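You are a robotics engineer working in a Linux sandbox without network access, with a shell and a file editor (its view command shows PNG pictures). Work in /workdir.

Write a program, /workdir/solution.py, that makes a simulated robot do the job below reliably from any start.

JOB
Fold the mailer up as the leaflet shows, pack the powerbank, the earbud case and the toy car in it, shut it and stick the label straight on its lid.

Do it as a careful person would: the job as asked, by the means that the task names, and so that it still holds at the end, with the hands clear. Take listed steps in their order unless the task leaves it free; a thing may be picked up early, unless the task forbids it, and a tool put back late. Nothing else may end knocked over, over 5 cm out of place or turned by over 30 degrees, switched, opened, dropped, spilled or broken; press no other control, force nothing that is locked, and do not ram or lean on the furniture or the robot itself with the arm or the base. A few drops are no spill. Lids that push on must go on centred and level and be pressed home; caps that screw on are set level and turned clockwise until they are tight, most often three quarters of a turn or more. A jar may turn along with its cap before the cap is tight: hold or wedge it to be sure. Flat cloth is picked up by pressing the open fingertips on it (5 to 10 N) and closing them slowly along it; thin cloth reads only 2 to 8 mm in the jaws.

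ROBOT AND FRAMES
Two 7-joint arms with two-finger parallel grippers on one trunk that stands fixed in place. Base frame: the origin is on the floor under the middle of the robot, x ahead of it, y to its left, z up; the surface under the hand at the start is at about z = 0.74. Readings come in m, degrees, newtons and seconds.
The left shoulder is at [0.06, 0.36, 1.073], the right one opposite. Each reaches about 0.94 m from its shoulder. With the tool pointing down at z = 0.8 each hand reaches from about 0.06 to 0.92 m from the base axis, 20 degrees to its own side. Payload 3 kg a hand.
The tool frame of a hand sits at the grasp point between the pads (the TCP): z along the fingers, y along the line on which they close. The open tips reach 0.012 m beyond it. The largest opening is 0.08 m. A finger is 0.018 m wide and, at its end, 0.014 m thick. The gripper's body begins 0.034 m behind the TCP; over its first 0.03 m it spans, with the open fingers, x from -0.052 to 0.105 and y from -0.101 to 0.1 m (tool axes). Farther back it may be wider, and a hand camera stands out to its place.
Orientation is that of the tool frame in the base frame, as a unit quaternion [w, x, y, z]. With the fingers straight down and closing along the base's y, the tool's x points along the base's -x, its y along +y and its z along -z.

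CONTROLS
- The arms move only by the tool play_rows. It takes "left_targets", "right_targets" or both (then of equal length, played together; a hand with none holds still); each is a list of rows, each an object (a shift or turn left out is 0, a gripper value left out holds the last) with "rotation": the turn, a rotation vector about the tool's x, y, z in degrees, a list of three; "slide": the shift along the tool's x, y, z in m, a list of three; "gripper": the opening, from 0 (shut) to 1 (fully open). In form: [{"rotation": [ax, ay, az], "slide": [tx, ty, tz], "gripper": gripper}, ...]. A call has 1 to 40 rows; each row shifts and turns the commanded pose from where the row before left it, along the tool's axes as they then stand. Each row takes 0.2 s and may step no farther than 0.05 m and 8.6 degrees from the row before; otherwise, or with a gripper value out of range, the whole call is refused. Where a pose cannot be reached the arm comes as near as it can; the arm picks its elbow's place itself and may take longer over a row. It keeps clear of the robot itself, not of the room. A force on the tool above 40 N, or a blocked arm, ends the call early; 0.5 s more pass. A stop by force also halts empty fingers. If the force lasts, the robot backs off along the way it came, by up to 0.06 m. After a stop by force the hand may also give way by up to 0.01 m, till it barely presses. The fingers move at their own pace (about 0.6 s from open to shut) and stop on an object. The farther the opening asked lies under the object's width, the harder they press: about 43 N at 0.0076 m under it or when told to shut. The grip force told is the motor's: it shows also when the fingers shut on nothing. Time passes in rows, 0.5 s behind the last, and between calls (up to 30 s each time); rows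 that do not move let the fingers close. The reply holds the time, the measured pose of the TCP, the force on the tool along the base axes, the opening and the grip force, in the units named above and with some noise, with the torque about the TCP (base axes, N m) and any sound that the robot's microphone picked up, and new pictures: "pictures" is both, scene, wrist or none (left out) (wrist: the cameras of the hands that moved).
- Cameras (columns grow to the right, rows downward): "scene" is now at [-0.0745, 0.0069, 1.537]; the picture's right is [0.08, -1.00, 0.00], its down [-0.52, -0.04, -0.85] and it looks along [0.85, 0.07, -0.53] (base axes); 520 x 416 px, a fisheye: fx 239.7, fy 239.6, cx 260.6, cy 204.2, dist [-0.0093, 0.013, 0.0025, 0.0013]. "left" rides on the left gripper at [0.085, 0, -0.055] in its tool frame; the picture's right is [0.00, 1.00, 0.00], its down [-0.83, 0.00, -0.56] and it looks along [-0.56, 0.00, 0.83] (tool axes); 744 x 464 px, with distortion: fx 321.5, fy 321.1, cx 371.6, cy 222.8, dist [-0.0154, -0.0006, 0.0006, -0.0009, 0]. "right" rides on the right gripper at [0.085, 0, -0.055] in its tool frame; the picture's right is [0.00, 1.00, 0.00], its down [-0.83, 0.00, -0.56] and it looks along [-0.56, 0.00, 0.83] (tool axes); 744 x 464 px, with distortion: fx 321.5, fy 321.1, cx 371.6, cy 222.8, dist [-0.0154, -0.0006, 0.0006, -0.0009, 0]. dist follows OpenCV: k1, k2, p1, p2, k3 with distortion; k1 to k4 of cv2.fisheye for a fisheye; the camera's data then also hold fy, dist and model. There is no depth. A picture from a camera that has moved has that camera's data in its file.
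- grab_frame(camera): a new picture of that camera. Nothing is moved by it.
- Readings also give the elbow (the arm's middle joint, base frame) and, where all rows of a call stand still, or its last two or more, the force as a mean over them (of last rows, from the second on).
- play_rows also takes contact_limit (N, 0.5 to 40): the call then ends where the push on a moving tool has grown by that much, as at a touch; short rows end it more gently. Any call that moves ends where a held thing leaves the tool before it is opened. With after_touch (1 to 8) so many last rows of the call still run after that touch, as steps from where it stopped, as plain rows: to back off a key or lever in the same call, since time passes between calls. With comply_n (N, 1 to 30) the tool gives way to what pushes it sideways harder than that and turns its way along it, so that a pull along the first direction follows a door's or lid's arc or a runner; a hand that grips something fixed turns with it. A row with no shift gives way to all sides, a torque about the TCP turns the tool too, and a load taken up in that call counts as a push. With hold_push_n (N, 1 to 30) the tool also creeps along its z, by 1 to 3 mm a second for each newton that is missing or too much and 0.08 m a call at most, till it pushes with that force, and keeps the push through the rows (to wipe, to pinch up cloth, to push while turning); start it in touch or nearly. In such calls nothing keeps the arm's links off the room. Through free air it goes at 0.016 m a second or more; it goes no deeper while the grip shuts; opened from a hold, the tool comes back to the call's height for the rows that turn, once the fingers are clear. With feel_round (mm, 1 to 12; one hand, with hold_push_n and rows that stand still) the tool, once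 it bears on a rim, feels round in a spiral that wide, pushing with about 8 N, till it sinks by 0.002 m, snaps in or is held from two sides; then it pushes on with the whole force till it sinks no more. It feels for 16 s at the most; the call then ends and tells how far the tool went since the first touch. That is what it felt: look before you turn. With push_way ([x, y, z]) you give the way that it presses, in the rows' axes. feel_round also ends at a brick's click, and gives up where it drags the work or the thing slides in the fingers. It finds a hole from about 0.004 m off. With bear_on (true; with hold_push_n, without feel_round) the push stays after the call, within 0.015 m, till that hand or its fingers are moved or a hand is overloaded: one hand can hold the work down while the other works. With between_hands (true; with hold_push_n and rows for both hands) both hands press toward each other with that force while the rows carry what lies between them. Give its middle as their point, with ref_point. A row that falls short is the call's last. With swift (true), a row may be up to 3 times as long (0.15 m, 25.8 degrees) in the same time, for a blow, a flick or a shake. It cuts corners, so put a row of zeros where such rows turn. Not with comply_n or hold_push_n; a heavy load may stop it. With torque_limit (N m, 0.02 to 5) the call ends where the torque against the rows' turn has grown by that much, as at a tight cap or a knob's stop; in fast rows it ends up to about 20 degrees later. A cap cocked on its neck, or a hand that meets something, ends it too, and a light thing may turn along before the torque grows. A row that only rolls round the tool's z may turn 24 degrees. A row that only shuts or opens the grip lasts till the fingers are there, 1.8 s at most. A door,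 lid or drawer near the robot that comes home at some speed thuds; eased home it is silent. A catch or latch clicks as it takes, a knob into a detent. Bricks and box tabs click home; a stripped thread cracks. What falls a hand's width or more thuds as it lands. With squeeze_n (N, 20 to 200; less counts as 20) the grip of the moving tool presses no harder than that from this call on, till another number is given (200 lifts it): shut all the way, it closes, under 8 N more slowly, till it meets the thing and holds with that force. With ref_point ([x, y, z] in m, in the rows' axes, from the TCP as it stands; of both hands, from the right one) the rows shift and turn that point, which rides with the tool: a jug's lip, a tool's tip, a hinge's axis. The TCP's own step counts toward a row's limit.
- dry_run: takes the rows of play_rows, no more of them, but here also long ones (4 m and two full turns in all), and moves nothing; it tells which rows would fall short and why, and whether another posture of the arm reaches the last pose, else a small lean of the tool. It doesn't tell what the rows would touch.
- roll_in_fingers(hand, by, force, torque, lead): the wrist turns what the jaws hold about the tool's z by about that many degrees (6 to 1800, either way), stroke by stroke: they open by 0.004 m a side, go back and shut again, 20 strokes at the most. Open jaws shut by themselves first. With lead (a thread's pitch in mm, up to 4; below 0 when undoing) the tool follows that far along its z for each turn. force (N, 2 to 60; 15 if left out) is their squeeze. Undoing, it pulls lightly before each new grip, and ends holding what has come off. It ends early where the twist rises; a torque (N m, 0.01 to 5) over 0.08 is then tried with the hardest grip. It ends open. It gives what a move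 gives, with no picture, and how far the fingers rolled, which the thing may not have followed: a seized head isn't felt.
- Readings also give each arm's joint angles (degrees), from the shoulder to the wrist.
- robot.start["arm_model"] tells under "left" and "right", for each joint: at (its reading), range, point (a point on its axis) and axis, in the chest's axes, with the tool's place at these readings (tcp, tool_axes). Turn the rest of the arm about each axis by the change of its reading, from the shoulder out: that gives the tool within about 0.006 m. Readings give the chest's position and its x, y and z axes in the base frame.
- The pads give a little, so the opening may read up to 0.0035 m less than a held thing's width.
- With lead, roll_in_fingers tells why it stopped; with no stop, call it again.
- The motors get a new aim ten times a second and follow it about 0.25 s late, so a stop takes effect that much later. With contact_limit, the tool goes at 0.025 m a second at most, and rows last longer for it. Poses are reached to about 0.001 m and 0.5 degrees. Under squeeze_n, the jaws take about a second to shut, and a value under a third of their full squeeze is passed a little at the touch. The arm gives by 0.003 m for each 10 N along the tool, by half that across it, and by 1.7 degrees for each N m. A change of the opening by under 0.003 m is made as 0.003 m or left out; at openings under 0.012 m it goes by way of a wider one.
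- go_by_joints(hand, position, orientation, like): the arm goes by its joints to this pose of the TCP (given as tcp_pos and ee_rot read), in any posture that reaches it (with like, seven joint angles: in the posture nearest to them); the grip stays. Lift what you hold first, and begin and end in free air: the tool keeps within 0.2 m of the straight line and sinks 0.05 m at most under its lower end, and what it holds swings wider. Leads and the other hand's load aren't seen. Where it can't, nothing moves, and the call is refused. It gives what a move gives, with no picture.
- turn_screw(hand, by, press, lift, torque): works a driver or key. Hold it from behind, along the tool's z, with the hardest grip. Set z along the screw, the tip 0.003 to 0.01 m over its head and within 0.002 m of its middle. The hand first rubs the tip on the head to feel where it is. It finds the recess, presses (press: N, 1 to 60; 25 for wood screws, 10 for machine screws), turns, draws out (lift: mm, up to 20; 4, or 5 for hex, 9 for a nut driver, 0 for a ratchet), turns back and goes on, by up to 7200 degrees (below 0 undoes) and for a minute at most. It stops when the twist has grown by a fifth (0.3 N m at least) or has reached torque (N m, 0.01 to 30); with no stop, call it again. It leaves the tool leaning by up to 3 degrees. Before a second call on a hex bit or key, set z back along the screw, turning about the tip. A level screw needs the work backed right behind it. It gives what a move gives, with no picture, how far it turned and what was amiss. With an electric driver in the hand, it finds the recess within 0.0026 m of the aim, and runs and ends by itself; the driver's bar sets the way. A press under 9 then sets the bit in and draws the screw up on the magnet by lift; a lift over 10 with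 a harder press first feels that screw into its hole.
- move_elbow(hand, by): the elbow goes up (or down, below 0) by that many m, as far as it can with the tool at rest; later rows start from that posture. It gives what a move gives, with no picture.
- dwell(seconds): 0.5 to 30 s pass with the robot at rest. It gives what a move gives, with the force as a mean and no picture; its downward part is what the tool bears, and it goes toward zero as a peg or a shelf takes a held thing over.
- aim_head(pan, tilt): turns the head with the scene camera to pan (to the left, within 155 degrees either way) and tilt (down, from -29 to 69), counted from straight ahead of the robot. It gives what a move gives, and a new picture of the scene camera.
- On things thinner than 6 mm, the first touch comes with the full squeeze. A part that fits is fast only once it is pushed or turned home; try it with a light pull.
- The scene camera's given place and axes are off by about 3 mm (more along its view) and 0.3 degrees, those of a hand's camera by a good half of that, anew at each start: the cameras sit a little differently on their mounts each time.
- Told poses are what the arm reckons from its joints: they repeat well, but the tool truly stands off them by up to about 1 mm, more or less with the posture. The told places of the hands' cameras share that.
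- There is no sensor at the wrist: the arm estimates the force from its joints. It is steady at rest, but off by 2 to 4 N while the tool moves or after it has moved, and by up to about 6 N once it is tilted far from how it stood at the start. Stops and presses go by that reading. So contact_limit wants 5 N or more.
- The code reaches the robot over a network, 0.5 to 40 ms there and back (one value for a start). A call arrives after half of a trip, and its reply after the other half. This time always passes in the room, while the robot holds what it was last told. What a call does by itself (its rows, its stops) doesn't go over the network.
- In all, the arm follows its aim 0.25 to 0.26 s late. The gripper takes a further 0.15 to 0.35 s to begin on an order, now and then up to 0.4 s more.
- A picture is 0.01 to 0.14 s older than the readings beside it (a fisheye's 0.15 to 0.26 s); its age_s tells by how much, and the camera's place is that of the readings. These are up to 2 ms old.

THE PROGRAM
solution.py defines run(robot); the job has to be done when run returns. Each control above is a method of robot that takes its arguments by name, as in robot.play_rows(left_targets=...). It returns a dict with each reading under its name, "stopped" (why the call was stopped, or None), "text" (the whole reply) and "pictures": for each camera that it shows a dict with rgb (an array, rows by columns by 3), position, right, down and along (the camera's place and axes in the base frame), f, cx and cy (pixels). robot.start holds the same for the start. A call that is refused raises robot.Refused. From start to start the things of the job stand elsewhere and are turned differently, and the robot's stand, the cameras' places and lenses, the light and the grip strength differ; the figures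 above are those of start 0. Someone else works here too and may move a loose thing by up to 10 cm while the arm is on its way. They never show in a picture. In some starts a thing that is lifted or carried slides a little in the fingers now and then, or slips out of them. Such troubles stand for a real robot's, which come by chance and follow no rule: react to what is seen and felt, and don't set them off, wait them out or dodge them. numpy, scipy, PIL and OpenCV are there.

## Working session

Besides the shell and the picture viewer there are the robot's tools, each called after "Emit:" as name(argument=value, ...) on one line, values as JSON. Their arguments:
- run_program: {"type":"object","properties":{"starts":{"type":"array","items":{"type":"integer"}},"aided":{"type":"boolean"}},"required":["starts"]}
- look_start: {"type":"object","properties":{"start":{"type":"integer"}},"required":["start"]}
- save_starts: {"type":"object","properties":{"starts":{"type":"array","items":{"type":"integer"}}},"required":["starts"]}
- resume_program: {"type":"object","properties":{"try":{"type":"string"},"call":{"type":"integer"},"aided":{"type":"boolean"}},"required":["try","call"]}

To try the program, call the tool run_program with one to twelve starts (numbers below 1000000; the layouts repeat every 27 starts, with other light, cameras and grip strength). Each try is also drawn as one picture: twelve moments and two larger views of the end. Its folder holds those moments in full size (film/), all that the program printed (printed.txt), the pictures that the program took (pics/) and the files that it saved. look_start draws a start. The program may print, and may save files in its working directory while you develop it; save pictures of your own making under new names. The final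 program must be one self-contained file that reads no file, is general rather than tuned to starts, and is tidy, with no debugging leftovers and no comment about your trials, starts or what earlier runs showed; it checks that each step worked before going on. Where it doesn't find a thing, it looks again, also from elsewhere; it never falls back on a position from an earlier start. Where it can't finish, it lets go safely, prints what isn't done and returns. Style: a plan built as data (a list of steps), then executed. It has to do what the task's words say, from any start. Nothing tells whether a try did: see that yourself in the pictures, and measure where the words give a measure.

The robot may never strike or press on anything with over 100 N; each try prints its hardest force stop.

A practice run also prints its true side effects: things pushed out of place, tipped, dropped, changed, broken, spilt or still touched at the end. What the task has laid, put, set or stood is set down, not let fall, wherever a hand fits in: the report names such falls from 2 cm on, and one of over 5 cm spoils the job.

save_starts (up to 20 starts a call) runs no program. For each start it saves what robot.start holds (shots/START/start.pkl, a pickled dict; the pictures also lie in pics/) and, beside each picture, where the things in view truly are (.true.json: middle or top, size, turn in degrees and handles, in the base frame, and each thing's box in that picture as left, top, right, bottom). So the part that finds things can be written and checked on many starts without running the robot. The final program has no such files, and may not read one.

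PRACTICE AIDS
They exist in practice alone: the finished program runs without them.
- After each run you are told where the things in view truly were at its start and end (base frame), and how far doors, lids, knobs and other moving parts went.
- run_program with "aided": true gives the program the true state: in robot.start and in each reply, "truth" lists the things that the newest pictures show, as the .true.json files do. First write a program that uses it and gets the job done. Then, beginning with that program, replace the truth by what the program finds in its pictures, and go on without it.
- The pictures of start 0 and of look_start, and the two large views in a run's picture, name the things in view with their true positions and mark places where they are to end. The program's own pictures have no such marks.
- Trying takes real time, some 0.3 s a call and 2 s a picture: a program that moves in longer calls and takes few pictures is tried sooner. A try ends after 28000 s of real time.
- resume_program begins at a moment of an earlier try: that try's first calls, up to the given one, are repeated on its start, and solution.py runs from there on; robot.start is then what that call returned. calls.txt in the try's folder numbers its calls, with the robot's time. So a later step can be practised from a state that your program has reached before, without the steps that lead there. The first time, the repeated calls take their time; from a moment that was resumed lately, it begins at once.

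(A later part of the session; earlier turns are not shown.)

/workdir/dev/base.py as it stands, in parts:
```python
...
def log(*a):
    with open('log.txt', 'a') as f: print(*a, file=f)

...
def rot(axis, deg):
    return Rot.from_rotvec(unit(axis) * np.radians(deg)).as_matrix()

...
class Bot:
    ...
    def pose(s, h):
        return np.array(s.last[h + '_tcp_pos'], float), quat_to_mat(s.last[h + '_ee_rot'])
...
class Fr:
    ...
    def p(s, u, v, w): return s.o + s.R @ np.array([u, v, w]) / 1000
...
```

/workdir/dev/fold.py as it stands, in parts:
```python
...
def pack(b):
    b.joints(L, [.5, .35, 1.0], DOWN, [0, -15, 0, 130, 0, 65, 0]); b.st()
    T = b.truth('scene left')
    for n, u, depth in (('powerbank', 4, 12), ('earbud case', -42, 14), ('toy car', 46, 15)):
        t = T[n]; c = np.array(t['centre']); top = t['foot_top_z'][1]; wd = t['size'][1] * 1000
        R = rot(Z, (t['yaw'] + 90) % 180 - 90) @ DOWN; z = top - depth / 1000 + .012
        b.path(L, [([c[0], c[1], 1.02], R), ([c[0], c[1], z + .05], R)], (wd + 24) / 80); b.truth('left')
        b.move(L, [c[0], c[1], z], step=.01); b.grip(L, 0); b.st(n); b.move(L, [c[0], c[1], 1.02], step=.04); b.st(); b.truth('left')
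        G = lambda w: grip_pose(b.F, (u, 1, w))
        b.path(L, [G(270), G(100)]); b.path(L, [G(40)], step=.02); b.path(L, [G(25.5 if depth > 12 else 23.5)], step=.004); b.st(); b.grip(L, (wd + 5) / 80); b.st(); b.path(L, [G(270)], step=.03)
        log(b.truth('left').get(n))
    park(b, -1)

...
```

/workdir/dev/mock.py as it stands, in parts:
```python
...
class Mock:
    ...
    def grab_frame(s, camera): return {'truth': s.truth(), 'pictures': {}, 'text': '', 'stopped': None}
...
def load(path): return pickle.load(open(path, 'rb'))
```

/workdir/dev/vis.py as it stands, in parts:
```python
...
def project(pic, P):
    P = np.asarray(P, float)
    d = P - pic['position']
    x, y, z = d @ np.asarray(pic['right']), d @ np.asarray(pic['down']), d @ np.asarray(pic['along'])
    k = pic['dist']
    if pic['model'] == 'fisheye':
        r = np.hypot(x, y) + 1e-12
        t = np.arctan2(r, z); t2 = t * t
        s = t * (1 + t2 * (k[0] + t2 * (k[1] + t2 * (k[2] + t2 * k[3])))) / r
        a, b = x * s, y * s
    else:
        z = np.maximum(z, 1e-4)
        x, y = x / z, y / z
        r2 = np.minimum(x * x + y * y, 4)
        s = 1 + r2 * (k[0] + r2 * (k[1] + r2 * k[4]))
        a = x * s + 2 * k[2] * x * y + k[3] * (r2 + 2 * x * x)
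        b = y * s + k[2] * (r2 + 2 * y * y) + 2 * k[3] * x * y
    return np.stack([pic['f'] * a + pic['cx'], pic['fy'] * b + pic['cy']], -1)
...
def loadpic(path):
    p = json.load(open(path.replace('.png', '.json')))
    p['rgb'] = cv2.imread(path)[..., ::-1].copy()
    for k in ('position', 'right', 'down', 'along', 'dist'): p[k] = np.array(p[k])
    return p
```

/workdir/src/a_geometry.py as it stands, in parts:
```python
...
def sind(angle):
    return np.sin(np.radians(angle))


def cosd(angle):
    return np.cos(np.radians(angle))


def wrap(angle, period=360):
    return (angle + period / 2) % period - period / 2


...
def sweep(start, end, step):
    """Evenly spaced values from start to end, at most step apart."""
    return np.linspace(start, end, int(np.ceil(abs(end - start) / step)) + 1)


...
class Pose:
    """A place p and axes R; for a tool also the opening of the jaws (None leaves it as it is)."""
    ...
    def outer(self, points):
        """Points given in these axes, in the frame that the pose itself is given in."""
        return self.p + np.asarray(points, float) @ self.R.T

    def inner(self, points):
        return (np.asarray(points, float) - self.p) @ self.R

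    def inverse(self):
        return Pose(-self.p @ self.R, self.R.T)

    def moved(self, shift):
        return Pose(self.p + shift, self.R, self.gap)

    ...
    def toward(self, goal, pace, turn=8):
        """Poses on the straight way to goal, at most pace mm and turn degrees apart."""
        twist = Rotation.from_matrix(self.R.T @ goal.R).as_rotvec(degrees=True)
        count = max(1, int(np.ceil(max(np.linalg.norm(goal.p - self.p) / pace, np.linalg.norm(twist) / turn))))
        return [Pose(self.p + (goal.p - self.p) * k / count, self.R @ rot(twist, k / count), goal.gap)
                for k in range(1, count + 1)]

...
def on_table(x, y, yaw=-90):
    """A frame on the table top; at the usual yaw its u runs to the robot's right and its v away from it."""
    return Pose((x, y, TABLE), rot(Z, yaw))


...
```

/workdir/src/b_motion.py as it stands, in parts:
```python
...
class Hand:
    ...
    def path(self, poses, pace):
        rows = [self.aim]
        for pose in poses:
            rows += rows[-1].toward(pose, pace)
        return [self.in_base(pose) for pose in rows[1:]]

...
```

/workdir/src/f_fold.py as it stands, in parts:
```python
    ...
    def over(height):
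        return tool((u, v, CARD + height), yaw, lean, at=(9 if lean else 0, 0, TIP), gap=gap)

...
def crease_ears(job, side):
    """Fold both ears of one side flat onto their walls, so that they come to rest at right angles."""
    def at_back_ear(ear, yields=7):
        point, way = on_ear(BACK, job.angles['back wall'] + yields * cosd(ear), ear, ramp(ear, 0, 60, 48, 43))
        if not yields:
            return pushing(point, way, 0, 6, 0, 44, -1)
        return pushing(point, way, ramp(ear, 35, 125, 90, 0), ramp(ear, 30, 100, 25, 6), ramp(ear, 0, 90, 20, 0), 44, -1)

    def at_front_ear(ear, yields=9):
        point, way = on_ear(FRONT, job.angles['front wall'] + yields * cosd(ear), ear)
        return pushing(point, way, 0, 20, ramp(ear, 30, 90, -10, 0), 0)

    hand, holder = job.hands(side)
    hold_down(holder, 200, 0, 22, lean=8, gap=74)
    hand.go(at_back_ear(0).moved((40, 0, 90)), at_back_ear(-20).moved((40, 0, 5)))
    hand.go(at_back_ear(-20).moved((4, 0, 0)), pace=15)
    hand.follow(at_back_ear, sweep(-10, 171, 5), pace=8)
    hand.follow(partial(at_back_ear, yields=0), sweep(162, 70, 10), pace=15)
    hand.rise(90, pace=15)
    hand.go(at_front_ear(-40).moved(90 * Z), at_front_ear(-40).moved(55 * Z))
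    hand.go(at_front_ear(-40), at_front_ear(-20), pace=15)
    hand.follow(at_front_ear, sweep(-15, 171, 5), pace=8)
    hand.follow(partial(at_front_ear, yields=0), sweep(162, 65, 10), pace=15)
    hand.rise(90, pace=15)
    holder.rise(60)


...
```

View /workdir/v/a.png

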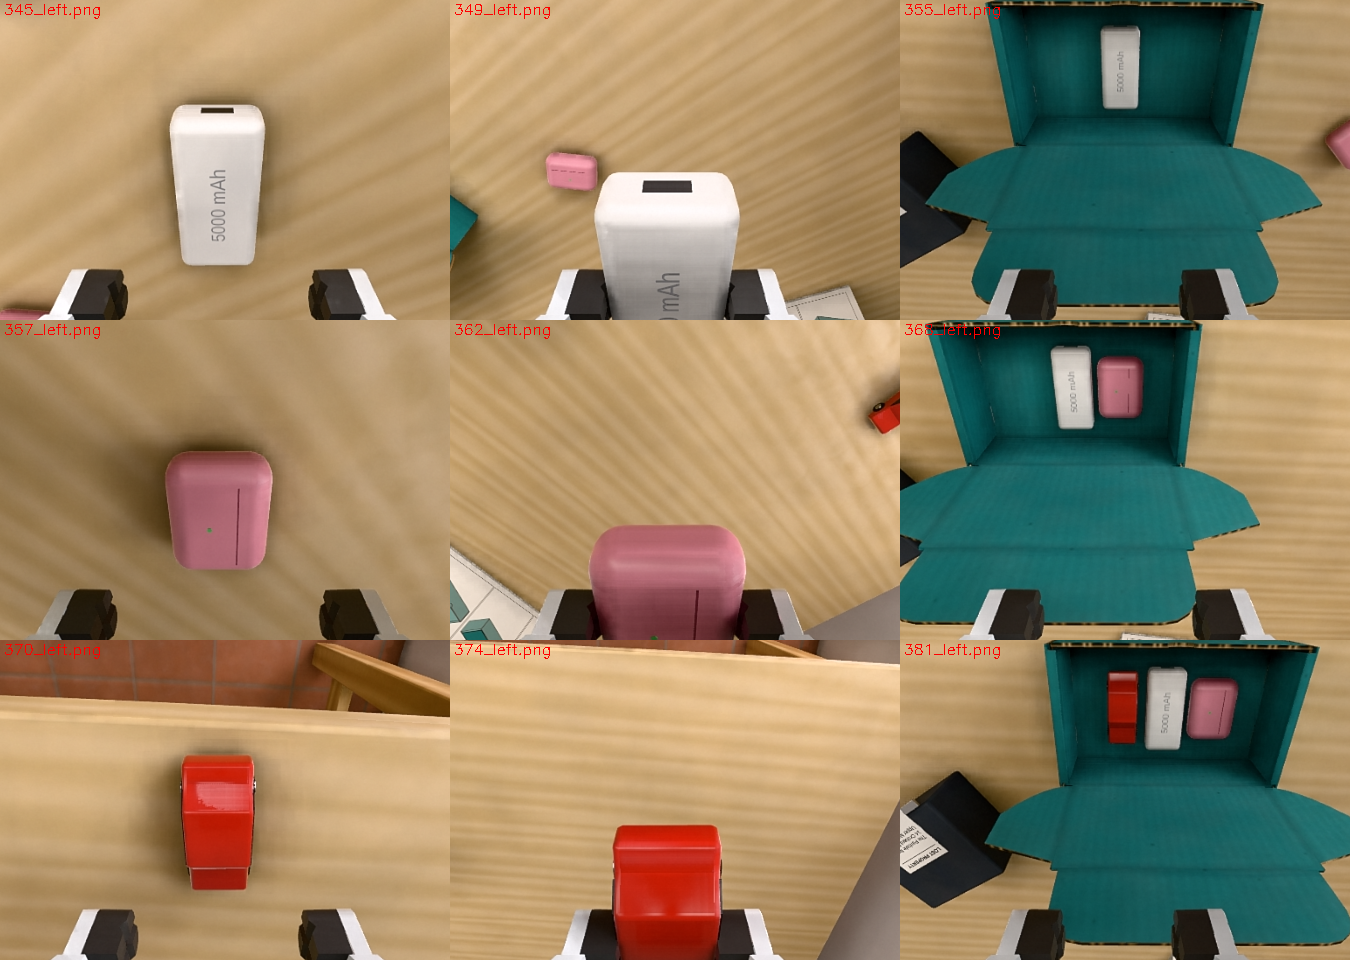

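```bash
cd /workdir && RUN=045 ./sheet right 3 120 630 20 400 1 3
```

```text
(no output)
```

View /workdir/v/a.png

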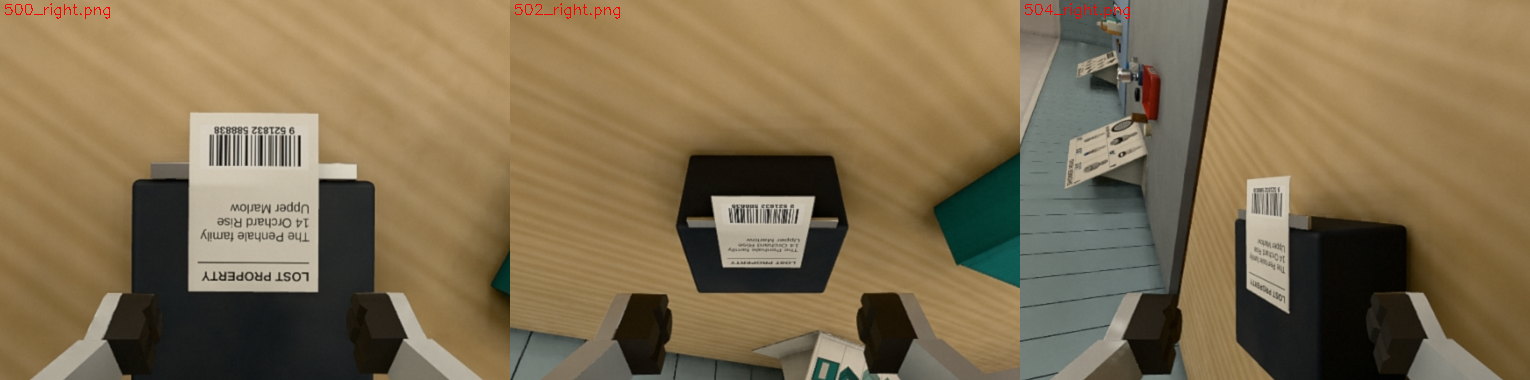

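```bash
cd /workdir && cat > src/c_vision.py <<'E'
# -------------------------------------------------------------------------------------------- seeing

Block = namedtuple('Block', 'name colour size rounding')
POWERBANK = Block('powerbank', 'white', (36, 78, 21), 5)
EARBUD_CASE = Block('earbud case', 'pink', (44, 58, 23), 9)
TOY_CAR = Block('toy car', 'red', (27, 70, 22), 5)
THINGS = (POWERBANK, EARBUD_CASE, TOY_CAR)
LABEL = Block('label', 'white', (62, 86, 0), 0)
FEEDER_TOP = 75


def rectangle(u0, u1, v0, v1):
    return np.array([(u0, v0, 0), (u1, v0, 0), (u1, v1, 0), (u0, v1, 0)], float)


def along_outline(corners, spacing):
    """Points spread along a closed outline, and the direction of the outline at each."""
    points, ways = [], []
    for a, b in zip(corners, np.roll(corners, -1, 0)):
        length = np.linalg.norm(b - a)
        count = max(1, round(length / spacing))
        points += [a + (b - a) * (k + 0.5) / count for k in range(count)]
        ways += [(b - a) / length] * count
    return np.array(points), np.array(ways)


def tint(rgb):
    """Redness, blueness and brightness on a log scale, on which a colour cast is a mere offset."""
    r, g, b = np.moveaxis(np.log(rgb + 8), -1, 0)
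    return np.stack([r - g, b - g, np.log(rgb.mean(-1) + 8)], -1)


class Picture:
    """A picture with the place and lens of its camera."""

    def __init__(self, data, mount):
        self.data, self.rgb = data, data['rgb'].astype(np.float32)
        axes = np.stack([data['right'], data['down'], data['along']], 1)
        self.told = Pose(1000 * np.array(data['position']), Rotation.from_matrix(axes).as_matrix())
        self.pose = self.told * mount
        tints = tint(cv2.blur(self.rgb, (5, 5))[::4, ::4]).reshape(-1, 3)
        wood = np.all((tints > (0.05, -0.65, 4.3)) & (tints < (0.36, -0.13, 5.5)), 1)
        self.wood = np.median(tints[wood], 0) if wood.any() else np.array([0.17, -0.3, 5])

    def project(self, points, pose=None):
        x, y, z = np.moveaxis((pose or self.pose).inner(points), -1, 0)
        k = self.data['dist']
        if self.data['model'] == 'fisheye':
            radius = np.hypot(x, y) + 1e-9
            angle = np.arctan2(radius, z)
            scale = angle * np.polyval([*k[3::-1], 1], angle ** 2) / radius
            x, y = x * scale, y * scale
        else:
            x, y = x / np.maximum(z, 1), y / np.maximum(z, 1)
            r2 = np.minimum(x * x + y * y, 4)
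            scale = np.polyval([k[4], k[1], k[0], 1], r2) + 2 * np.clip(k[2] * y + k[3] * x, -0.02, 0.02)
            x, y = x * scale + k[3] * r2, y * scale + k[2] * r2
        return np.stack([self.data['f'] * x + self.data['cx'], self.data['fy'] * y + self.data['cy']], -1)

    def colours(self, rgb):
        """Masks of the colours that matter, judged against the wood of the table."""
        red, blue, bright = np.moveaxis(tint(rgb) - self.wood, -1, 0)
        return {'wood': (abs(red) < 0.13) & (blue < 0.12) & (bright > -0.9),
                'teal': red < -0.6,
                'white': (blue > 0.13) & (abs(red + 0.17) < 0.2) & (bright > -0.45),
                'pink': (blue > 0.18) & (abs(red - 0.4) < 0.3),
                'red': (red > 0.7) & (blue < 0.45),
                'dark': (bright < -0.75) & (abs(red + 0.3) < 0.3)}


class Eyes:
    def __init__(self, robot):
        self.robot = robot
        self.mounts = {name: Pose((0, 0, 0)) for name in ('scene', 'left', 'right')}

    def picture(self, camera):
        return Picture(self.robot.grab_frame(camera=camera)['pictures'][camera], self.mounts[camera])


class TopView:
    """A picture redrawn as a map of a level plane `height` above the table: columns are x, rows are y."""

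    def __init__(self, picture, middle=(620, 100), half=(480, 820), cell=4, height=0):
        self.picture, self.cell, self.height = picture, cell, height
        self.corner = np.array(middle[:2], float) - half
        cells = np.stack(np.meshgrid(*[np.arange(2 * h // cell + 1) for h in half]), -1)
        pixels = picture.project(np.insert(self.places(cells), 2, TABLE + height, -1)).astype(np.float32)
        self.rgb = cv2.remap(cv2.GaussianBlur(picture.rgb, (0, 0), 0.6), pixels, None, cv2.INTER_LINEAR)
        self.masks = {name: (mask & self.rgb.any(-1)).astype(np.uint8)
                      for name, mask in picture.colours(self.rgb).items()}

    def places(self, cells):
        return self.corner + cells * self.cell

    def cells(self, points):
        return np.round((np.asarray(points)[..., :2] - self.corner) / self.cell).astype(np.int32)

    def without_slivers(self, mask, width):
        size = 2 * round(width / self.cell / 2) + 1
        return cv2.morphologyEx(mask, cv2.MORPH_OPEN, cv2.getStructuringElement(cv2.MORPH_ELLIPSE, (size, size)))

    def painted(self, outlines):
        mask = np.zeros(self.rgb.shape[:2], np.uint8)
        for outline in outlines:
            cv2.fillPoly(mask, [self.cells(outline)], 1)
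        return mask

    def outlines(self, mask):
        return [self.places(c[:, 0]) for c in cv2.findContours(mask, cv2.RETR_EXTERNAL, cv2.CHAIN_APPROX_NONE)[0]]

    def patches(self, colour, width):
        """Outlines of the patches of a colour, their holes filled and all parts narrower than width cut off."""
        return self.outlines(self.without_slivers(self.painted(self.outlines(self.masks[colour])), width))

    def distances(self, mask):
        """For each cell the distance to the mask; below zero inside it."""
        return self.cell * (cv2.distanceTransform(1 - mask, cv2.DIST_L2, 5) - cv2.distanceTransform(mask, cv2.DIST_L2, 5))

    def read(self, grid, points):
        columns, rows = np.moveaxis(self.cells(points), -1, 0)
        return grid[np.clip(rows, 0, grid.shape[0] - 1), np.clip(columns, 0, grid.shape[1] - 1)]


def fit_block(view, outline, block):
    """The frame (v along its length) in which the block best shows this outline, and the misfit in mm."""
    ways = np.array([(cosd(a), sind(a)) for a in range(0, 360, 10)])
    seen, middle = (outline @ ways.T).max(0), np.append(outline.mean(0), TABLE + view.height)
    corners = (np.array(block.size) / 2 - block.rounding) * (np.indices((2, 2, 2)).reshape(3, -1).T * 2 - 1)
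    eye, fits = view.picture.pose.p, []
    for yaw in range(-180, 0):
        rays = Pose(middle, rot(Z, yaw)).outer(corners) - eye
        shadow = eye + rays * (middle[2] - eye[2]) / rays[:, 2:]
        excess = seen - (shadow[:, :2] @ ways.T).max(0) - block.rounding
        shift = 2 * excess @ ways / len(ways)
        excess -= ways @ shift
        fits.append((excess.std(), abs(excess.mean()), *(middle[:2] + shift), yaw))
    uneven, oversize, *place = min(fits)
    return on_table(*place), uneven + oversize / 2


def find_block(picture, block, floor=0, **window):
    """Where a block lies on a level `floor` above the table, or None if the picture doesn't show it."""
    view = TopView(picture, height=floor + block.size[2] / 2, **window)
    width, length = block.size[:2]
    ring = along_outline(rectangle(-width / 2 - 22, width / 2 + 22, -length / 2 - 22, length / 2 + 22), 5)[0]
    ground = view.masks['dark'] if floor == FEEDER_TOP else view.masks['teal' if floor else 'wood']
    best, least = None, 5 + view.cell / 2
    for outline in view.patches(block.colour, width / 3):
        frame, misfit = fit_block(view, outline, block)
        if misfit < least and view.read(ground, frame.outer(ring)).mean() > 0.2:
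            best, least = frame, misfit
    return best


def falling_edges(image, pixels, normals, reach):
    """How far along each normal the image falls most steeply, and how steeply."""
    offsets = np.arange(-reach - 1, reach + 1.1, 0.25)
    samples = pixels[:, None] + offsets[:, None] * normals[:, None]
    profiles = map_coordinates(image, [samples[..., 1], samples[..., 0]], order=1, mode='nearest')
    falls, offsets = profiles[:, :-8] - profiles[:, 8:], offsets[4:-4]
    best = (falls * (1 - 0.3 * abs(offsets) / reach)).argmax(1)
    steepest = falls[np.arange(len(best)), best]
    weights = np.maximum(falls - 0.6 * steepest[:, None], 0) * (abs(offsets - offsets[best, None]) < 2) + 1e-9
    return weights @ offsets / weights.sum(1), np.where(abs(offsets[best]) < reach, steepest, 0)


def image_normals(picture, points, ways):
    """Pixels of points on edges, and unit normals of those edges in the picture."""
    pixels = picture.project(points)
    along = picture.project(points + ways) - pixels
    return pixels, along[:, ::-1] * (1, -1) / (np.linalg.norm(along, axis=1, keepdims=True) + 1e-9)


def refine_label(picture, frame, height):
    """Fit the label's outline to its edges in a close picture."""
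    points, ways = along_outline(rectangle(-31, 31, -43, 43) + height * Z, 3)
    blue, place = cv2.GaussianBlur(picture.rgb[..., 2], (0, 0), 0.8), [*frame.p[:2], frame.yaw]
    for reach in (5, 3):
        pixels, normals = image_normals(picture, frame.outer(points), ways @ frame.R.T)
        normals *= np.sign(((pixels - pixels.mean(0)) * normals).sum(1, keepdims=True))
        offsets, falls = falling_edges(blue, pixels, normals, reach)

        def misses(trial):
            return (((picture.project(on_table(*trial).outer(points)) - pixels) * normals).sum(1) - offsets) * (falls > 8)

        place = least_squares(misses, place, loss='cauchy', f_scale=0.7).x
        frame = on_table(*place)
    return frame


E
cat > src/d_mailer.py <<'E'
# -------------------------------------------------------------------------------- seeing the mailer

Panel = namedtuple('Panel', 'name parent pivot axis outline')


def list_panels():
    """The panels of the flat blank; each is folded up about `axis` through `pivot`."""
    def shape(corners, side=1, end=1):
        return np.array([(side * u, end * v, 0) for u, v in corners], float)

    ear = [(100, 62), (155, 62), (155, 103.5), (130, 116.5), (100, 119)]
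    wing = [(92, 126), (106, 130), (119, 136), (130, 145), (139, 156), (144, 166), (146, 175), (146, 212), (92, 230)]
    flap = [(87, 236.5), (87, 273.5), (81, 287.5), (67, 293.5)]
    panels = [Panel('base', None, None, None, rectangle(-103, 103, -59, 59))]
    for end, name in END.items():
        panels += [Panel(f'{name} wall', 'base', 59 * end * Y, end * X, rectangle(-100, 100, 59 * end, 122 * end))]
        panels += [Panel(f'{SIDE[side]} {name} ear', f'{name} wall', 100 * side * X, -side * Y, shape(ear, side, end))
                   for side in SIDE]
    panels += [Panel('lid', 'back wall', 122 * Y, X, rectangle(-92, 92, 122, 236.5)),
               Panel('tuck flap', 'lid', 236.5 * Y, X, np.vstack([shape(flap), shape(flap[::-1], LEFT)]))]
    for side, name in SIDE.items():
        out, axis = side * X, -side * Y
        panels += [
            Panel(f'{name} lid wing', 'lid', 92 * out, axis, shape(wing, side)),
            Panel(f'{name} outer wall', 'base', 103 * out, axis, rectangle(103 * side, 166 * side, -60.5, 60.5)),
            Panel(f'{name} wall top', f'{name} outer wall', 166 * out, axis, rectangle(166 * side, 173 * side, -56, 56)),
            Panel(f'{name} inner wall', f'{name} wall top', 173 * out, axis,
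                  shape([(173, -56), (234, -53), (234, 53), (173, 56)], side))]
    return panels


PANELS = list_panels()
CREASES = [panel.name for panel in PANELS[1:]]


def find_blank(picture):
    """Roughly where the flat blank lies, or None."""
    view, reach = TopView(picture, cell=8, half=(640, 800)), 40
    teal, fits = view.masks['teal'].astype(np.float32), []
    for yaw in range(-180, 180, 2):
        stamp = np.zeros((2 * reach + 1, 2 * reach + 1), np.float32)
        for panel in PANELS:
            corners = (panel.outline @ rot(Z, yaw).T)[:, :2] / view.cell + reach
            cv2.fillConvexPoly(stamp, np.round(16 * corners).astype(np.int32), 1, shift=4)
        _, match, _, corner = cv2.minMaxLoc(cv2.matchTemplate(teal, stamp, cv2.TM_CCOEFF_NORMED))
        fits.append((match, *view.places(np.array(corner) + reach), yaw))
    match, *place = max(fits)
    return on_table(*place) if match > 0.75 else None


E
cat > src/d_room.py <<'E'
# ------------------------------------------------------------------------------- room on the table

def zone(right, left=None):
    """An area round the mailer, from the (u, v) corners of its two halves, listed from front to back."""
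    return np.array([(u, v, 0) for u, v in right] + [(-u, v, 0) for u, v in (left or right)[::-1]], float)


HALF_BLANK = [(155, -122), (160, -62), (237, -54), (237, 54), (160, 62), (146, 215), (85, 293)]
HALF_WORK = [(390, -190), (390, 15), (322, 25), (322, 100), (252, 110), (252, 190), (100, 200)]
BLANK = zone(HALF_BLANK)
BACK_FOLD_ZONE = zone([(325, -122), (325, 25), (248, 30), (248, 102), (146, 215), (85, 293)],
                      [(250, -122), (250, 350), (70, 360)])
WORK_ZONE = zone(HALF_WORK)
LOW_WORK_ZONE = zone([(345, -190), (345, 15), (305, 90), (255, 175), (200, 280), (85, 293)])
MIDDLE_OF_BLANK = Pose((0, 20, 0))


class Room:
    """A map of the table top: its front edge, what stands on it for good, and the places to work at."""

    def __init__(self, picture, blank, things, label):
        self.view = view = TopView(picture)
        wood = view.masks['wood']
        across = slice(*view.cells([(0, -400), (0, 400)])[:, 1])
        shade = np.median(np.log(view.rgb[across, :, 1] + 1), 0)
        first = np.argmax((wood | view.masks['teal'])[across].mean(0) > 0.8)
        self.edge = view.corner[0] + view.cell * (first - 2 + np.argmax(np.gradient(shade)[first - 2:first + 10]))
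        self.top = view.painted([rectangle(self.edge, 2000, -2000, 2000)])
        loose = view.distances(view.painted([blank.outer(BLANK)]) | self.taken_by(things)) < 24
        fixed = view.without_slivers(self.top & (1 - wood) & ~loose, 16)
        self.clearance = view.distances(fixed | view.painted([label.outer(rectangle(-60, 60, -20, 98)),
                                                              label.outer(rectangle(-31, 31, -43, 43))]))
        nearest = self.edge + 78
        self.at_edge = self.place_for(BLANK, (max(self.edge + 90, 400), 20), nearest, self.edge + 102)
        self.for_back_fold = self.place_for(BACK_FOLD_ZONE, (460, 60), max(nearest, 390), 560)
        self.for_work = self.place_for(WORK_ZONE, (500, 20), max(nearest, 470), 560)

    def taken_by(self, things):
        return self.view.painted([frame.outer(rectangle(-0.5, 0.5, -0.5, 0.5) * thing.size)
                                  for thing, frame in things.items()])

    def place_for(self, area, wish, nearest, farthest):
        """The mailer's frame nearest to the wish at which this area round it is free."""
        rim = along_outline(area, 10)[0]

        def worth(frame):
            free = self.view.read(self.clearance, frame.outer(rim)).min()
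            return min(free, 16) - 0.1 * np.linalg.norm(frame.p[:2] - wish)

        return max((on_table(x, y) for x in sweep(nearest, farthest, 6) for y in sweep(-30, 200, 6)), key=worth)

    def route(self, blank, things):
        """Frames, a few mm apart, through which the flat blank slides to the table's edge without touching anything."""
        def leg(a, b):
            count = int(np.hypot(np.linalg.norm((b - a)[:2]), 2.1 * (b - a)[2]) / 3.5)
            return list(np.linspace(a, b, count + 2)[1:])

        def worth(places):
            free = [self.view.read(clearance, (on_table(*place) * back).outer(rim)).min() for place in places[::3]]
            return -np.square(np.minimum(free, 24) - 24).sum() / 20 - len(places)

        clearance = np.minimum(self.clearance, self.view.distances(self.taken_by(things))) if things else self.clearance
        rim, back = along_outline(BLANK, 15)[0], MIDDLE_OF_BLANK.inverse()
        goal = np.array([*(self.at_edge * MIDDLE_OF_BLANK).p[:2], -90])
        start = np.array([*(blank * MIDDLE_OF_BLANK).p[:2], wrap(blank.yaw + 90) - 90])
        options = [leg(start, goal)] if abs(start[2] - goal[2]) < 60 else []
        for spot in [start[:2]] + [(self.edge + x, y) for x in (130, 170, 210) for y in range(-40, 181, 40)]:
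            before, after = np.array([*spot, start[2]]), np.array([*spot, goal[2]])
            options.append(leg(start, before) + leg(before, after) + leg(after, goal))
        return [on_table(*place) * back for place in max(options, key=worth)]

    def needed(self, blank):
        """Distances from all that the blank and the low parts of the hands will sweep over."""
        areas = [frame.outer(BLANK) for frame in self.route(blank, {})[::3]]
        for a, b in ((self.at_edge, self.for_back_fold), (self.for_back_fold, self.for_work)):
            areas += [frame.outer(BLANK) for frame in a.toward(b, 15)]
        areas += [self.for_back_fold.outer(rectangle(-200, 0, 0, 280)), self.for_work.outer(LOW_WORK_ZONE)]
        return self.view.distances(self.view.painted(areas))

    def spot_aside(self, frame, needed, others):
        """The nearest free spot within the left hand's easy reach at which a thing is out of the way."""
        places = self.view.places(np.indices(needed.shape)[::-1].transpose(1, 2, 0))
        reach = np.linalg.norm(places - (60, 360), axis=-1)
        spare = np.min([needed - 60, self.clearance - 90, places[..., 0] - self.edge - 60, reach - 340, 740 - reach,
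                        self.view.distances(self.taken_by(others)) - 62], 0)
        worth = np.minimum(spare, 0) - 0.02 * np.linalg.norm(places - frame.p[:2], axis=-1)
        return on_table(*places[np.unravel_index(worth.argmax(), worth.shape)])


E
cat > dev/lib.py <<'E'
import sys,glob,pickle,json,time,os; sys.path.insert(0,'/workdir/dev')
for _f in sorted(glob.glob('/workdir/src/*.py')): exec(compile(open(_f).read(),_f,'exec'))
from vis import loadpic
np.set_printoptions(precision=1,suppress=True,linewidth=200)
LAY=pickle.load(open('/workdir/dev/lay.pkl','rb'))
def pic(path): return Picture(loadpic(path),Pose((0,0,0)))
def err(f,t,per=180,off=90):
    return None if f is None else np.array([*(f.p[:2]-np.array(t[:2])*1000),wrap(f.yaw+off-t[2],per)]).round().astype(int).tolist()
E
cat > dev/t_room.py <<'E'
from lib import *
ims=[]
for s in range(27):
    t0=time.time(); p=pic(f'/workdir/shots/{s}/pics/000_scene.png'); l=LAY[s]
    b=find_blank(p); T={t:find_block(p,t) for t in THINGS}; lab=find_block(p,LABEL,FEEDER_TOP)
    msg=[s,err(b,l['blank'],360,0),*[err(T[t],l[k]) for t,k in zip(THINGS,('bank','case','car'))],err(lab,l['label'],360,0)]
    tr=lambda k,o:on_table(l[k][0]*1000,l[k][1]*1000,l[k][2]-o)
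    T={t:T[t] or tr(k,90) for t,k in zip(THINGS,('bank','case','car'))}; lab=lab or tr('label',0)
    r=Room(p,b,T,lab); need=r.needed(b); v=r.view; im=v.rgb[...,::-1].astype(np.uint8).copy()
    im[r.clearance<0]//=2; im[abs(need)<5]=(255,0,0)
    for t in THINGS:
        if v.read(need,T[t].outer(rectangle(-.5,.5,-.5,.5)*t.size)).min()<20:
            f=r.spot_aside(T[t],need,{k:x for k,x in T.items() if k!=t}); cv2.arrowedLine(im,v.cells(T[t].p).tolist(),v.cells(f.p).tolist(),(0,0,255)); T[t]=f
    cv2.polylines(im,[v.cells([f.p for f in r.route(b,T)])],False,(255,255,255)); cv2.polylines(im,[v.cells(r.for_work.outer(WORK_ZONE))],True,(0,255,255))
    print(*msg,'edge',r.edge-l['edge']*1000,*[f.p[:2].astype(int) for f in (r.at_edge,r.for_back_fold,r.for_work)],'%.1fs'%(time.time()-t0))
    im=im.transpose(1,0,2)[::-1,::-1][:,20:-20].copy(); cv2.putText(im,str(s),(4,20),0,.7,(0,0,255),2); ims.append(im)
ims+=[ims[0]*0]*3
cv2.imwrite('/workdir/v/a.png',np.vstack([np.hstack(ims[i:i+5]) for i in range(0,30,5)]))
E
python3 dev/t_room.py
```

```text
0 [-3, -2, 1] [3, -1, 0] [1, -4, -5] None [-2, -1, -1] edge 1.0 [454  17] [459  58] [470 135] 0.5s
1 [4, 8, -2] None None [0, 6, -2] None edge 5.0 [410  17] [458  58] [500 117] 0.4s
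2 [4, 4, -1] [11, 9, 1] [11, 10, 0] None [5, 5, 2] edge -1.0 [506  17] [494  58] [500  17] 0.4s
3 [7, -5, 0] [8, 0, 0] [6, -1, -1] [5, -1, -6] [8, -5, -3] edge 1.0 [458  17] [446 -18] [500  17] 0.5s
4 [-5, -3, 2] [-5, 5, -3] [-5, 5, 1] [-7, 5, 1] [-5, 6, 0] edge -1.0 [398  17] [390   0] [500  17] 0.5s
5 [2, -4, -2] [5, 1, -6] [4, 1, -8] [1, 1, -6] [6, -2, 1] edge -1.0 [454  17] [453  58] [500  17] 0.5s
6 [6, 3, 0] [14, 10, 3] [13, 11, 0] [6, 8, -3] [12, 2, 0] edge 1.0 [374  17] [436  82] [506 200] 0.4s
7 [6, -3, 0] [11, 0, 6] [7, 3, 9] None [8, 1, 1] edge 1.0 [506  17] [494  58] [500  17] 0.5s
8 [9, 3, 1] [8, 2, 2] [8, 2, 0] [7, 0, 2] [8, -2, 0] edge -1.0 [374  17] [460  58] [494  17] 0.5s
9 [-5, 6, 0] [-6, 2, 0] [-7, 5, 5] [-9, 2, 3] None edge -3.0 [494  17] [482  58] [500  17] 0.5s
10 [-4, 3, 0] [-7, 0, -3] [-7, 0, 2] [-6, -2, -1] None edge -3.0 [434  52] [452  64] [470  64] 0.5s
11 [-5, 3, 0] [1, 8, 1] [1, 6, 3] [0, 6, 0] None edge -1.0 [450  17] [461  58] [500  17] 0.5s
12 [-2, 6, 0] None [4, 9, -4] None [2, 1, 1] edge -1.0 [450  17] [461  58] [500  23] 0.5s
13 [-5, -2, -2] [-4, 4, -3] [-5, 2, -1] [-5, 2, -3] [-7, 1, 0] edge -1.0 [362  17] [454  58] [500  23] 0.5s
14 [-7, 2, 1] [-4, 4, 5] [-3, 2, -9] None [-5, 0, -1] edge 1.0 [498  17] [486  58] [497  17] 0.5s
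15 [5, 5, 0] [0, 12, 2] [1, 10, -2] None [0, 9, -2] edge 1.0 [370  17] [460  58] [494  28] 0.5s
16 [15, -2, -2] [10, 3, -3] [11, 4, -2] None [12, -2, -2] edge 1.0 [414  17] [460  58] [500  17] 0.5s
17 [1, 5, 1] None [4, 4, 6] [0, 5, -1] [5, 3, -1] edge 1.0 [458  17] [458  58] [488  28] 0.5s
18 [7, 2, 1] [13, 10, 2] [8, 5, -10] [6, 3, 5] [6, 0, -1] edge -1.0 [458  17] [458  58] [500  17] 0.5s
19 [0, 0, 2] [4, 8, 1] [0, 5, 1] None [6, 4, -3] edge 1.0 [550  17] [538  58] [538  17] 0.4s
20 [3, -1, 3] [3, 2, -5] [2, 3, 1] [-2, 3, 0] [1, -2, 1] edge 1.0 [502  17] [490  58] [495  52] 0.4s
21 [8, 8, -1] [15, 7, 2] [8, 7, -5] [8, 6, -2] [15, 0, 0] edge -1.0 [410  17] [458  58] [500  17] 0.4s
22 [-2, 1, -2] [-4, 2, 2] [-4, 3, 3] None [-1, 5, 1] edge -1.0 [366  17] [460  58] [500  17] 0.5s
23 [3, 4, 2] [6, 10, -1] [3, 6, 3] [3, 4, 1] [6, 1, 1] edge -1.0 [454  17] [459  58] [500  17] 0.4s
24 [-3, 1, 1] [1, 1, 1] [1, -1, 6] None [0, 0, -3] edge 1.0 [406  17] [459  64] [482 129] 0.5s
25 [10, 0, 1] [10, 5, 3] [10, 2, -3] [8, 1, -6] [7, -1, 0] edge -1.0 [410  17] [452  64] [470 146] 0.5s
26 [8, 7, 2] [4, 7, 2] [3, 6, 0] [3, 3, 10] [1, 8, 4] edge -1.0 [370  17] [448 117] [560 -30] 0.5s
```

View /workdir/v/a.png

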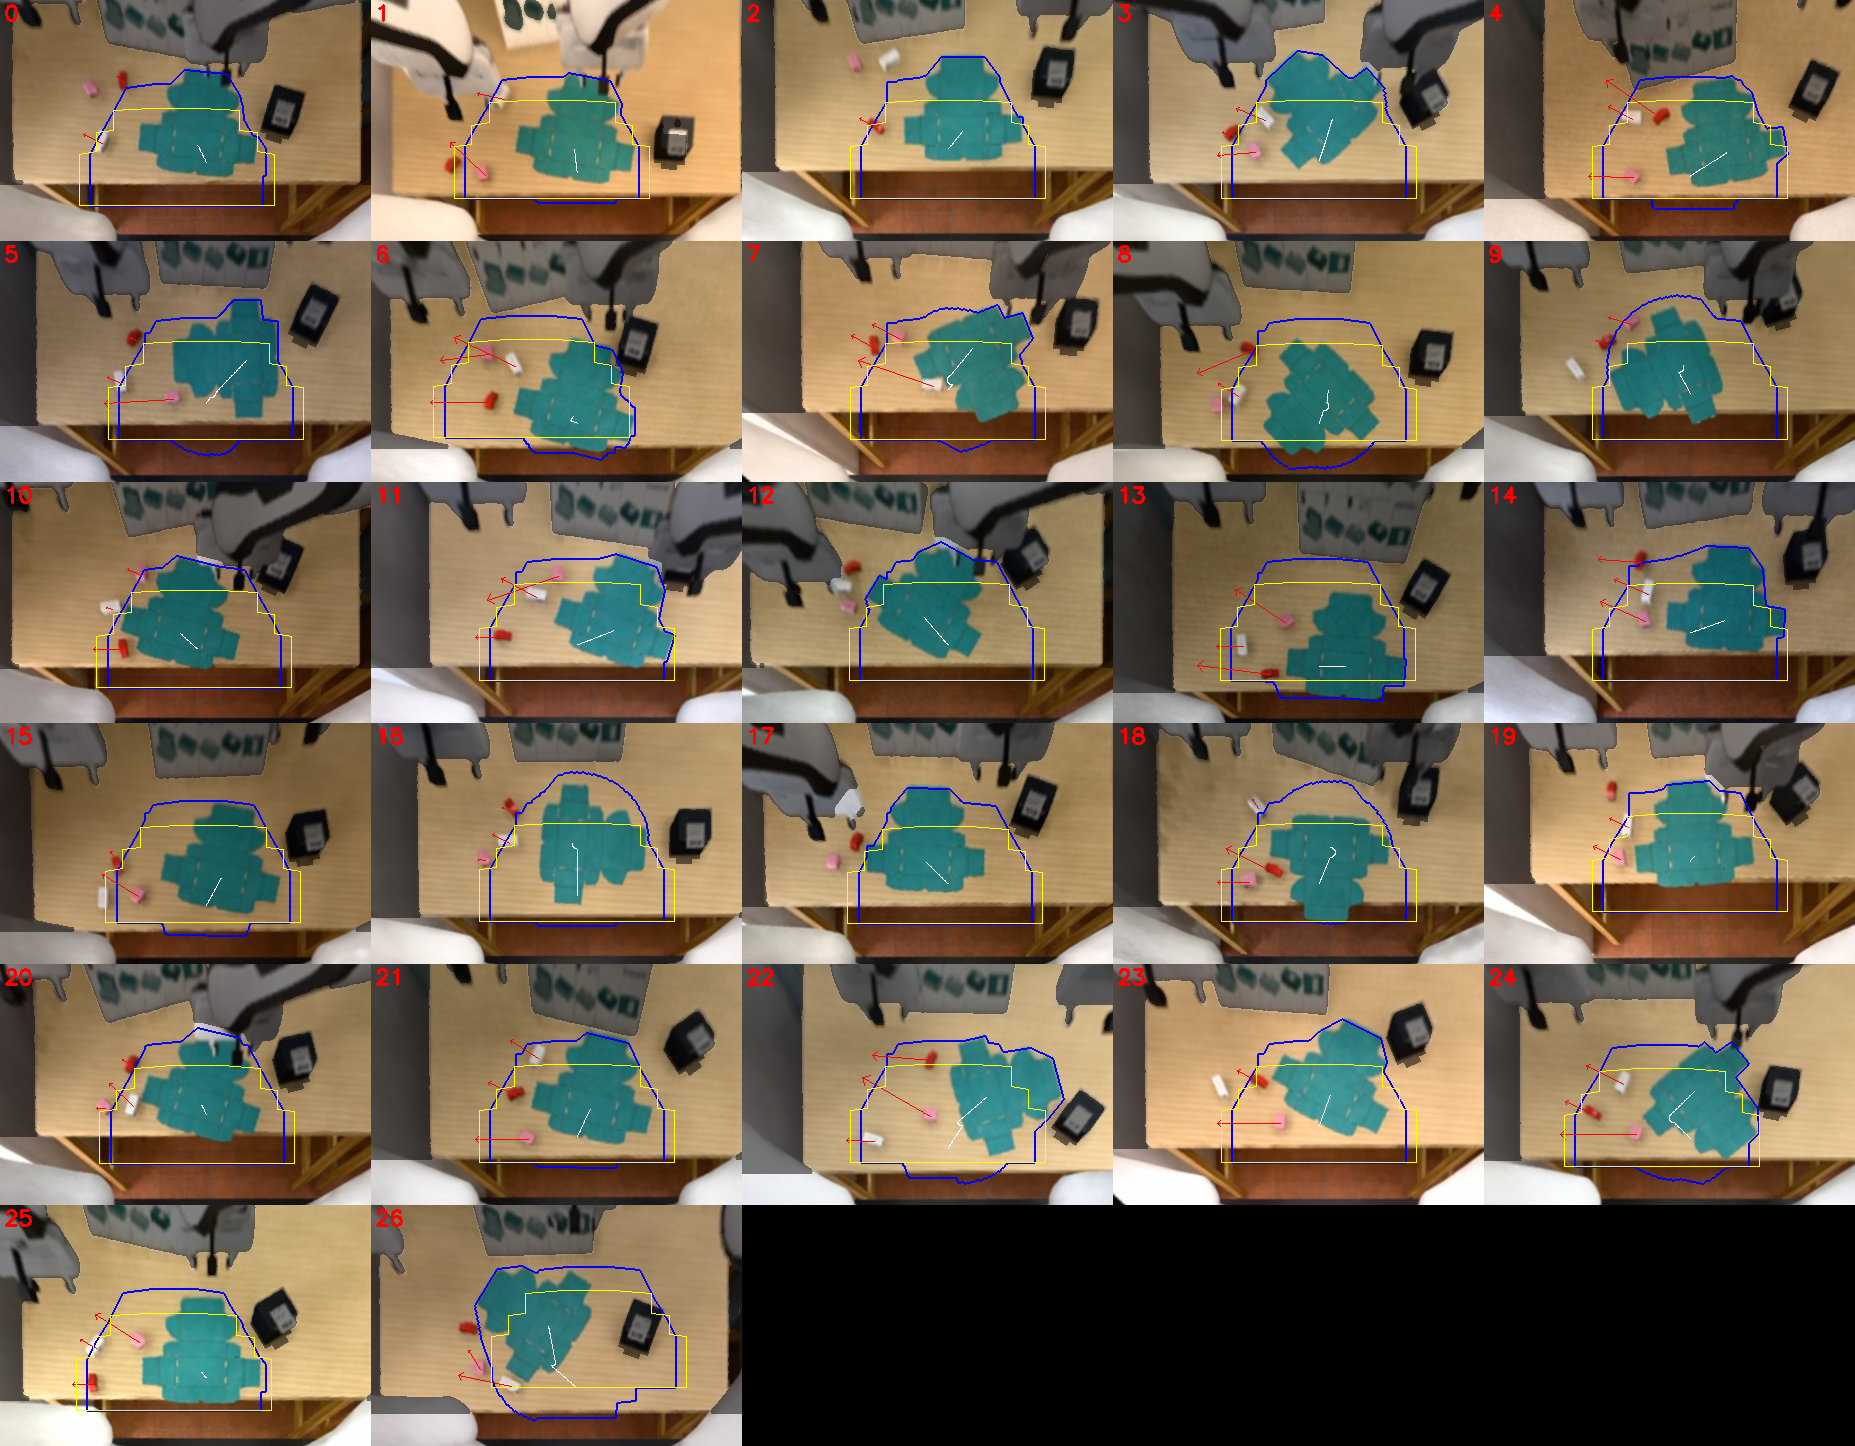

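```bash
cd /workdir && cat > dev/ed.py <<'E'
def sub(path,*pairs):
    p='/workdir/src/'+path if '/' not in path else path; s=open(p).read()
    for a,b in zip(pairs[::2],pairs[1::2]):
        assert s.count(a)>=1,('missing',a); s=s.replace(a,b)
    open(p,'w').write(s)
def cut(path,a,b,new=''):
    p='/workdir/src/'+path if '/' not in path else path; s=open(p).read(); i=s.index(a); j=s.index(b,i+1) if b else len(s)
    open(p,'w').write(s[:i]+new+s[j:])
E
PYTHONPATH=dev python3 - <<'E'
from ed import *
cut('c_vision.py','        tints = tint(cv2.blur','\n    def project')
cut('c_vision.py','    def colours(self, rgb):','\nclass Eyes')
cut('c_vision.py','def tint(rgb):','class Picture','''def colour_masks(rgb):
    """Masks of the colours that matter, judged against the table's wood so that a colour cast drops out."""
    r, g, b = np.moveaxis(np.log(rgb + 8), -1, 0)
    tints = np.stack([r - g, b - g, np.log(rgb.mean(-1) + 8)], -1)
    woody = np.all((tints > (0.05, -0.7, 4.2)) & (tints < (0.36, -0.13, 5.6)), -1)
    red, blue, bright = np.moveaxis(tints - (np.median(tints[woody], 0) if woody.any() else (0.17, -0.3, 5)), -1, 0)
    masks = {'wood': (abs(red) < 0.13) & (blue < 0.12) & (bright > -0.9),
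             'teal': red < -0.6,
             'white': (blue > 0.12) & (abs(red + 0.17) < 0.2) & (bright > -0.5),
             'pink': (blue > 0.18) & (abs(red - 0.4) < 0.3),
             'red': (red > 0.5) & (red > 2.2 * blue),
             'dark': (bright < -0.75) & (abs(red + 0.3) < 0.3)}
    return {name: (mask & rgb.any(-1)).astype(np.uint8) for name, mask in masks.items()}


''')
cut('c_vision.py','        self.masks = {name','\n    def places',"        self.masks = colour_masks(self.rgb)\n")
sub('d_room.py',"HALF_WORK = [(390, -190), (390, 15), (322, 25), (322, 100), (252, 110), (252, 190), (100, 200)]\n","",
 "WORK_ZONE = zone(HALF_WORK)","WORK_ZONE = zone([(355, -190), (390, -85), (355, 15), (322, 25), (305, 100), (240, 105), (240, 190), (100, 200)])",
 "HALF_BLANK = [(155, -122), (160, -62), (237, -54), (237, 54), (160, 62), (146, 215), (85, 293)]\n","",
 "zone(HALF_BLANK)","zone([(155, -122), (160, -62), (237, -54), (237, 54), (160, 62), (146, 215), (85, 293)])",
 "        rim = along_outline(area, 10)[0]\n","        points = np.vstack([along_outline(area * size, 10)[0] for size in (1, 0.8, 0.6)])\n",
 "frame.outer(rim)).min()\n            return min(free, 16)","frame.outer(points)).min()\n            return min(free, 14)","sweep(-30, 200, 6)","sweep(-30, 180, 6)")
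sub('f_fold.py',"at_back_ear(0).moved((40, 0, 90)), at_back_ear(-20).moved((40, 0, 5))","at_back_ear(0).moved((25, 0, 90)), at_back_ear(-20).moved((25, 0, 5))")
E
python3 dev/t_room.py | cut -c1-130 | grep -E "None|^(0|6|25|26) "
```

```text
0 [-3, -2, 1] [2, -1, 4] [1, -4, -6] [-230, -964, 0] [-2, -1, -1] edge 1.0 [454  18] [459  60] [470 120] 0.6s
1 [4, 8, -2] None [4, 8, -8] [0, 6, -7] [0, 7, 1] edge 1.0 [406  18] [459  54] [476 102] 0.5s
6 [6, 3, 0] [14, 9, 3] [13, 11, 0] [7, 8, -7] [12, 2, 1] edge 1.0 [374  18] [436  78] [488 168] 0.5s
9 [-5, 6, 0] [-7, 3, 0] [-7, 5, 6] [-9, 2, 7] None edge -3.0 [494  18] [482  60] [500  18] 0.6s
10 [-4, 3, 0] [-7, 0, -3] [-7, 0, 2] [-6, -2, 0] None edge -3.0 [434  48] [458  66] [470  66] 0.6s
11 [-5, 3, 0] [2, 8, 1] [1, 7, 5] [0, 6, -1] None edge -1.0 [450  18] [461  60] [500  18] 0.6s
12 [-2, 6, 0] None [4, 9, -4] [-319, -1006, 78] [2, 0, 1] edge -1.0 [450  18] [461  60] [500  18] 0.5s
17 [1, 5, 1] None [4, 4, 6] [1, 5, -1] [5, 3, -1] edge 1.0 [458  18] [458  60] [500  24] 0.5s
19 [0, 0, 2] [3, 9, 2] [0, 5, 1] None [5, 4, -3] edge 1.0 [550  18] [538  60] [538  18] 0.5s
25 [10, 0, 1] [11, 5, 2] [10, 2, -4] [7, 1, -6] [6, -2, 1] edge -1.0 [410  18] [458  66] [470 126] 0.5s
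26 [8, 7, 2] [4, 7, 2] [3, 6, 0] [2, 3, 4] [1, 9, -1] edge -1.0 [370  18] [419 102] [518 180] 0.5s
```

```bash
cd /workdir && cat > /tmp/t.py <<'E'
from lib import *
ims=[]
for s in range(27):
    p=pic(f'/workdir/shots/{s}/pics/000_scene.png'); l=LAY[s]; out=[]
    for t,k in zip(THINGS,('bank','case','car')):
        v=TopView(p,height=t.size[2]/2)
        F=[fit_block(v,o,t) for o in v.patches(t.colour,t.size[0]/3)]
        out.append(' '.join(('*' if np.linalg.norm(f.p[:2]-np.array(l[k][:2])*1000)<30 else '')+'%.1f'%m for f,m in sorted(F,key=lambda x:x[1])[:3] if m<11))
    print(s,out,end='\n' if s%2 else '   ')
    v=TopView(p,l['car'][:2]*np.array([1000,1000]),(70,70),1,11); im=v.rgb[...,::-1].astype(np.uint8).copy(); cv2.drawContours(im,cv2.findContours(v.masks['red'],0,1)[0],-1,(0,255,0)); ims.append(im)
cv2.imwrite('/workdir/v/a.png',np.vstack([np.hstack(ims[i:i+9]) for i in range(0,27,9)]))
E
PYTHONPATH=dev python3 /tmp/t.py
```

```text
Traceback (most recent call last):
  File "/tmp/t.py", line 1, in <module>
    from lib import *
  File "/workdir/dev/lib.py", line 2, in <module>
    for _f in sorted(glob.glob('/workdir/src/*.py')): exec(compile(open(_f).read(),_f,'exec'))
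                                                      ~~~~^^^^^^^^^^^^^^^^^^^^^^^^^^^^^^^^^^^^
  File "/workdir/src/a_geometry.py", line 11, in <module>
    import cv2
ModuleNotFoundError: No module named 'cv2'
```

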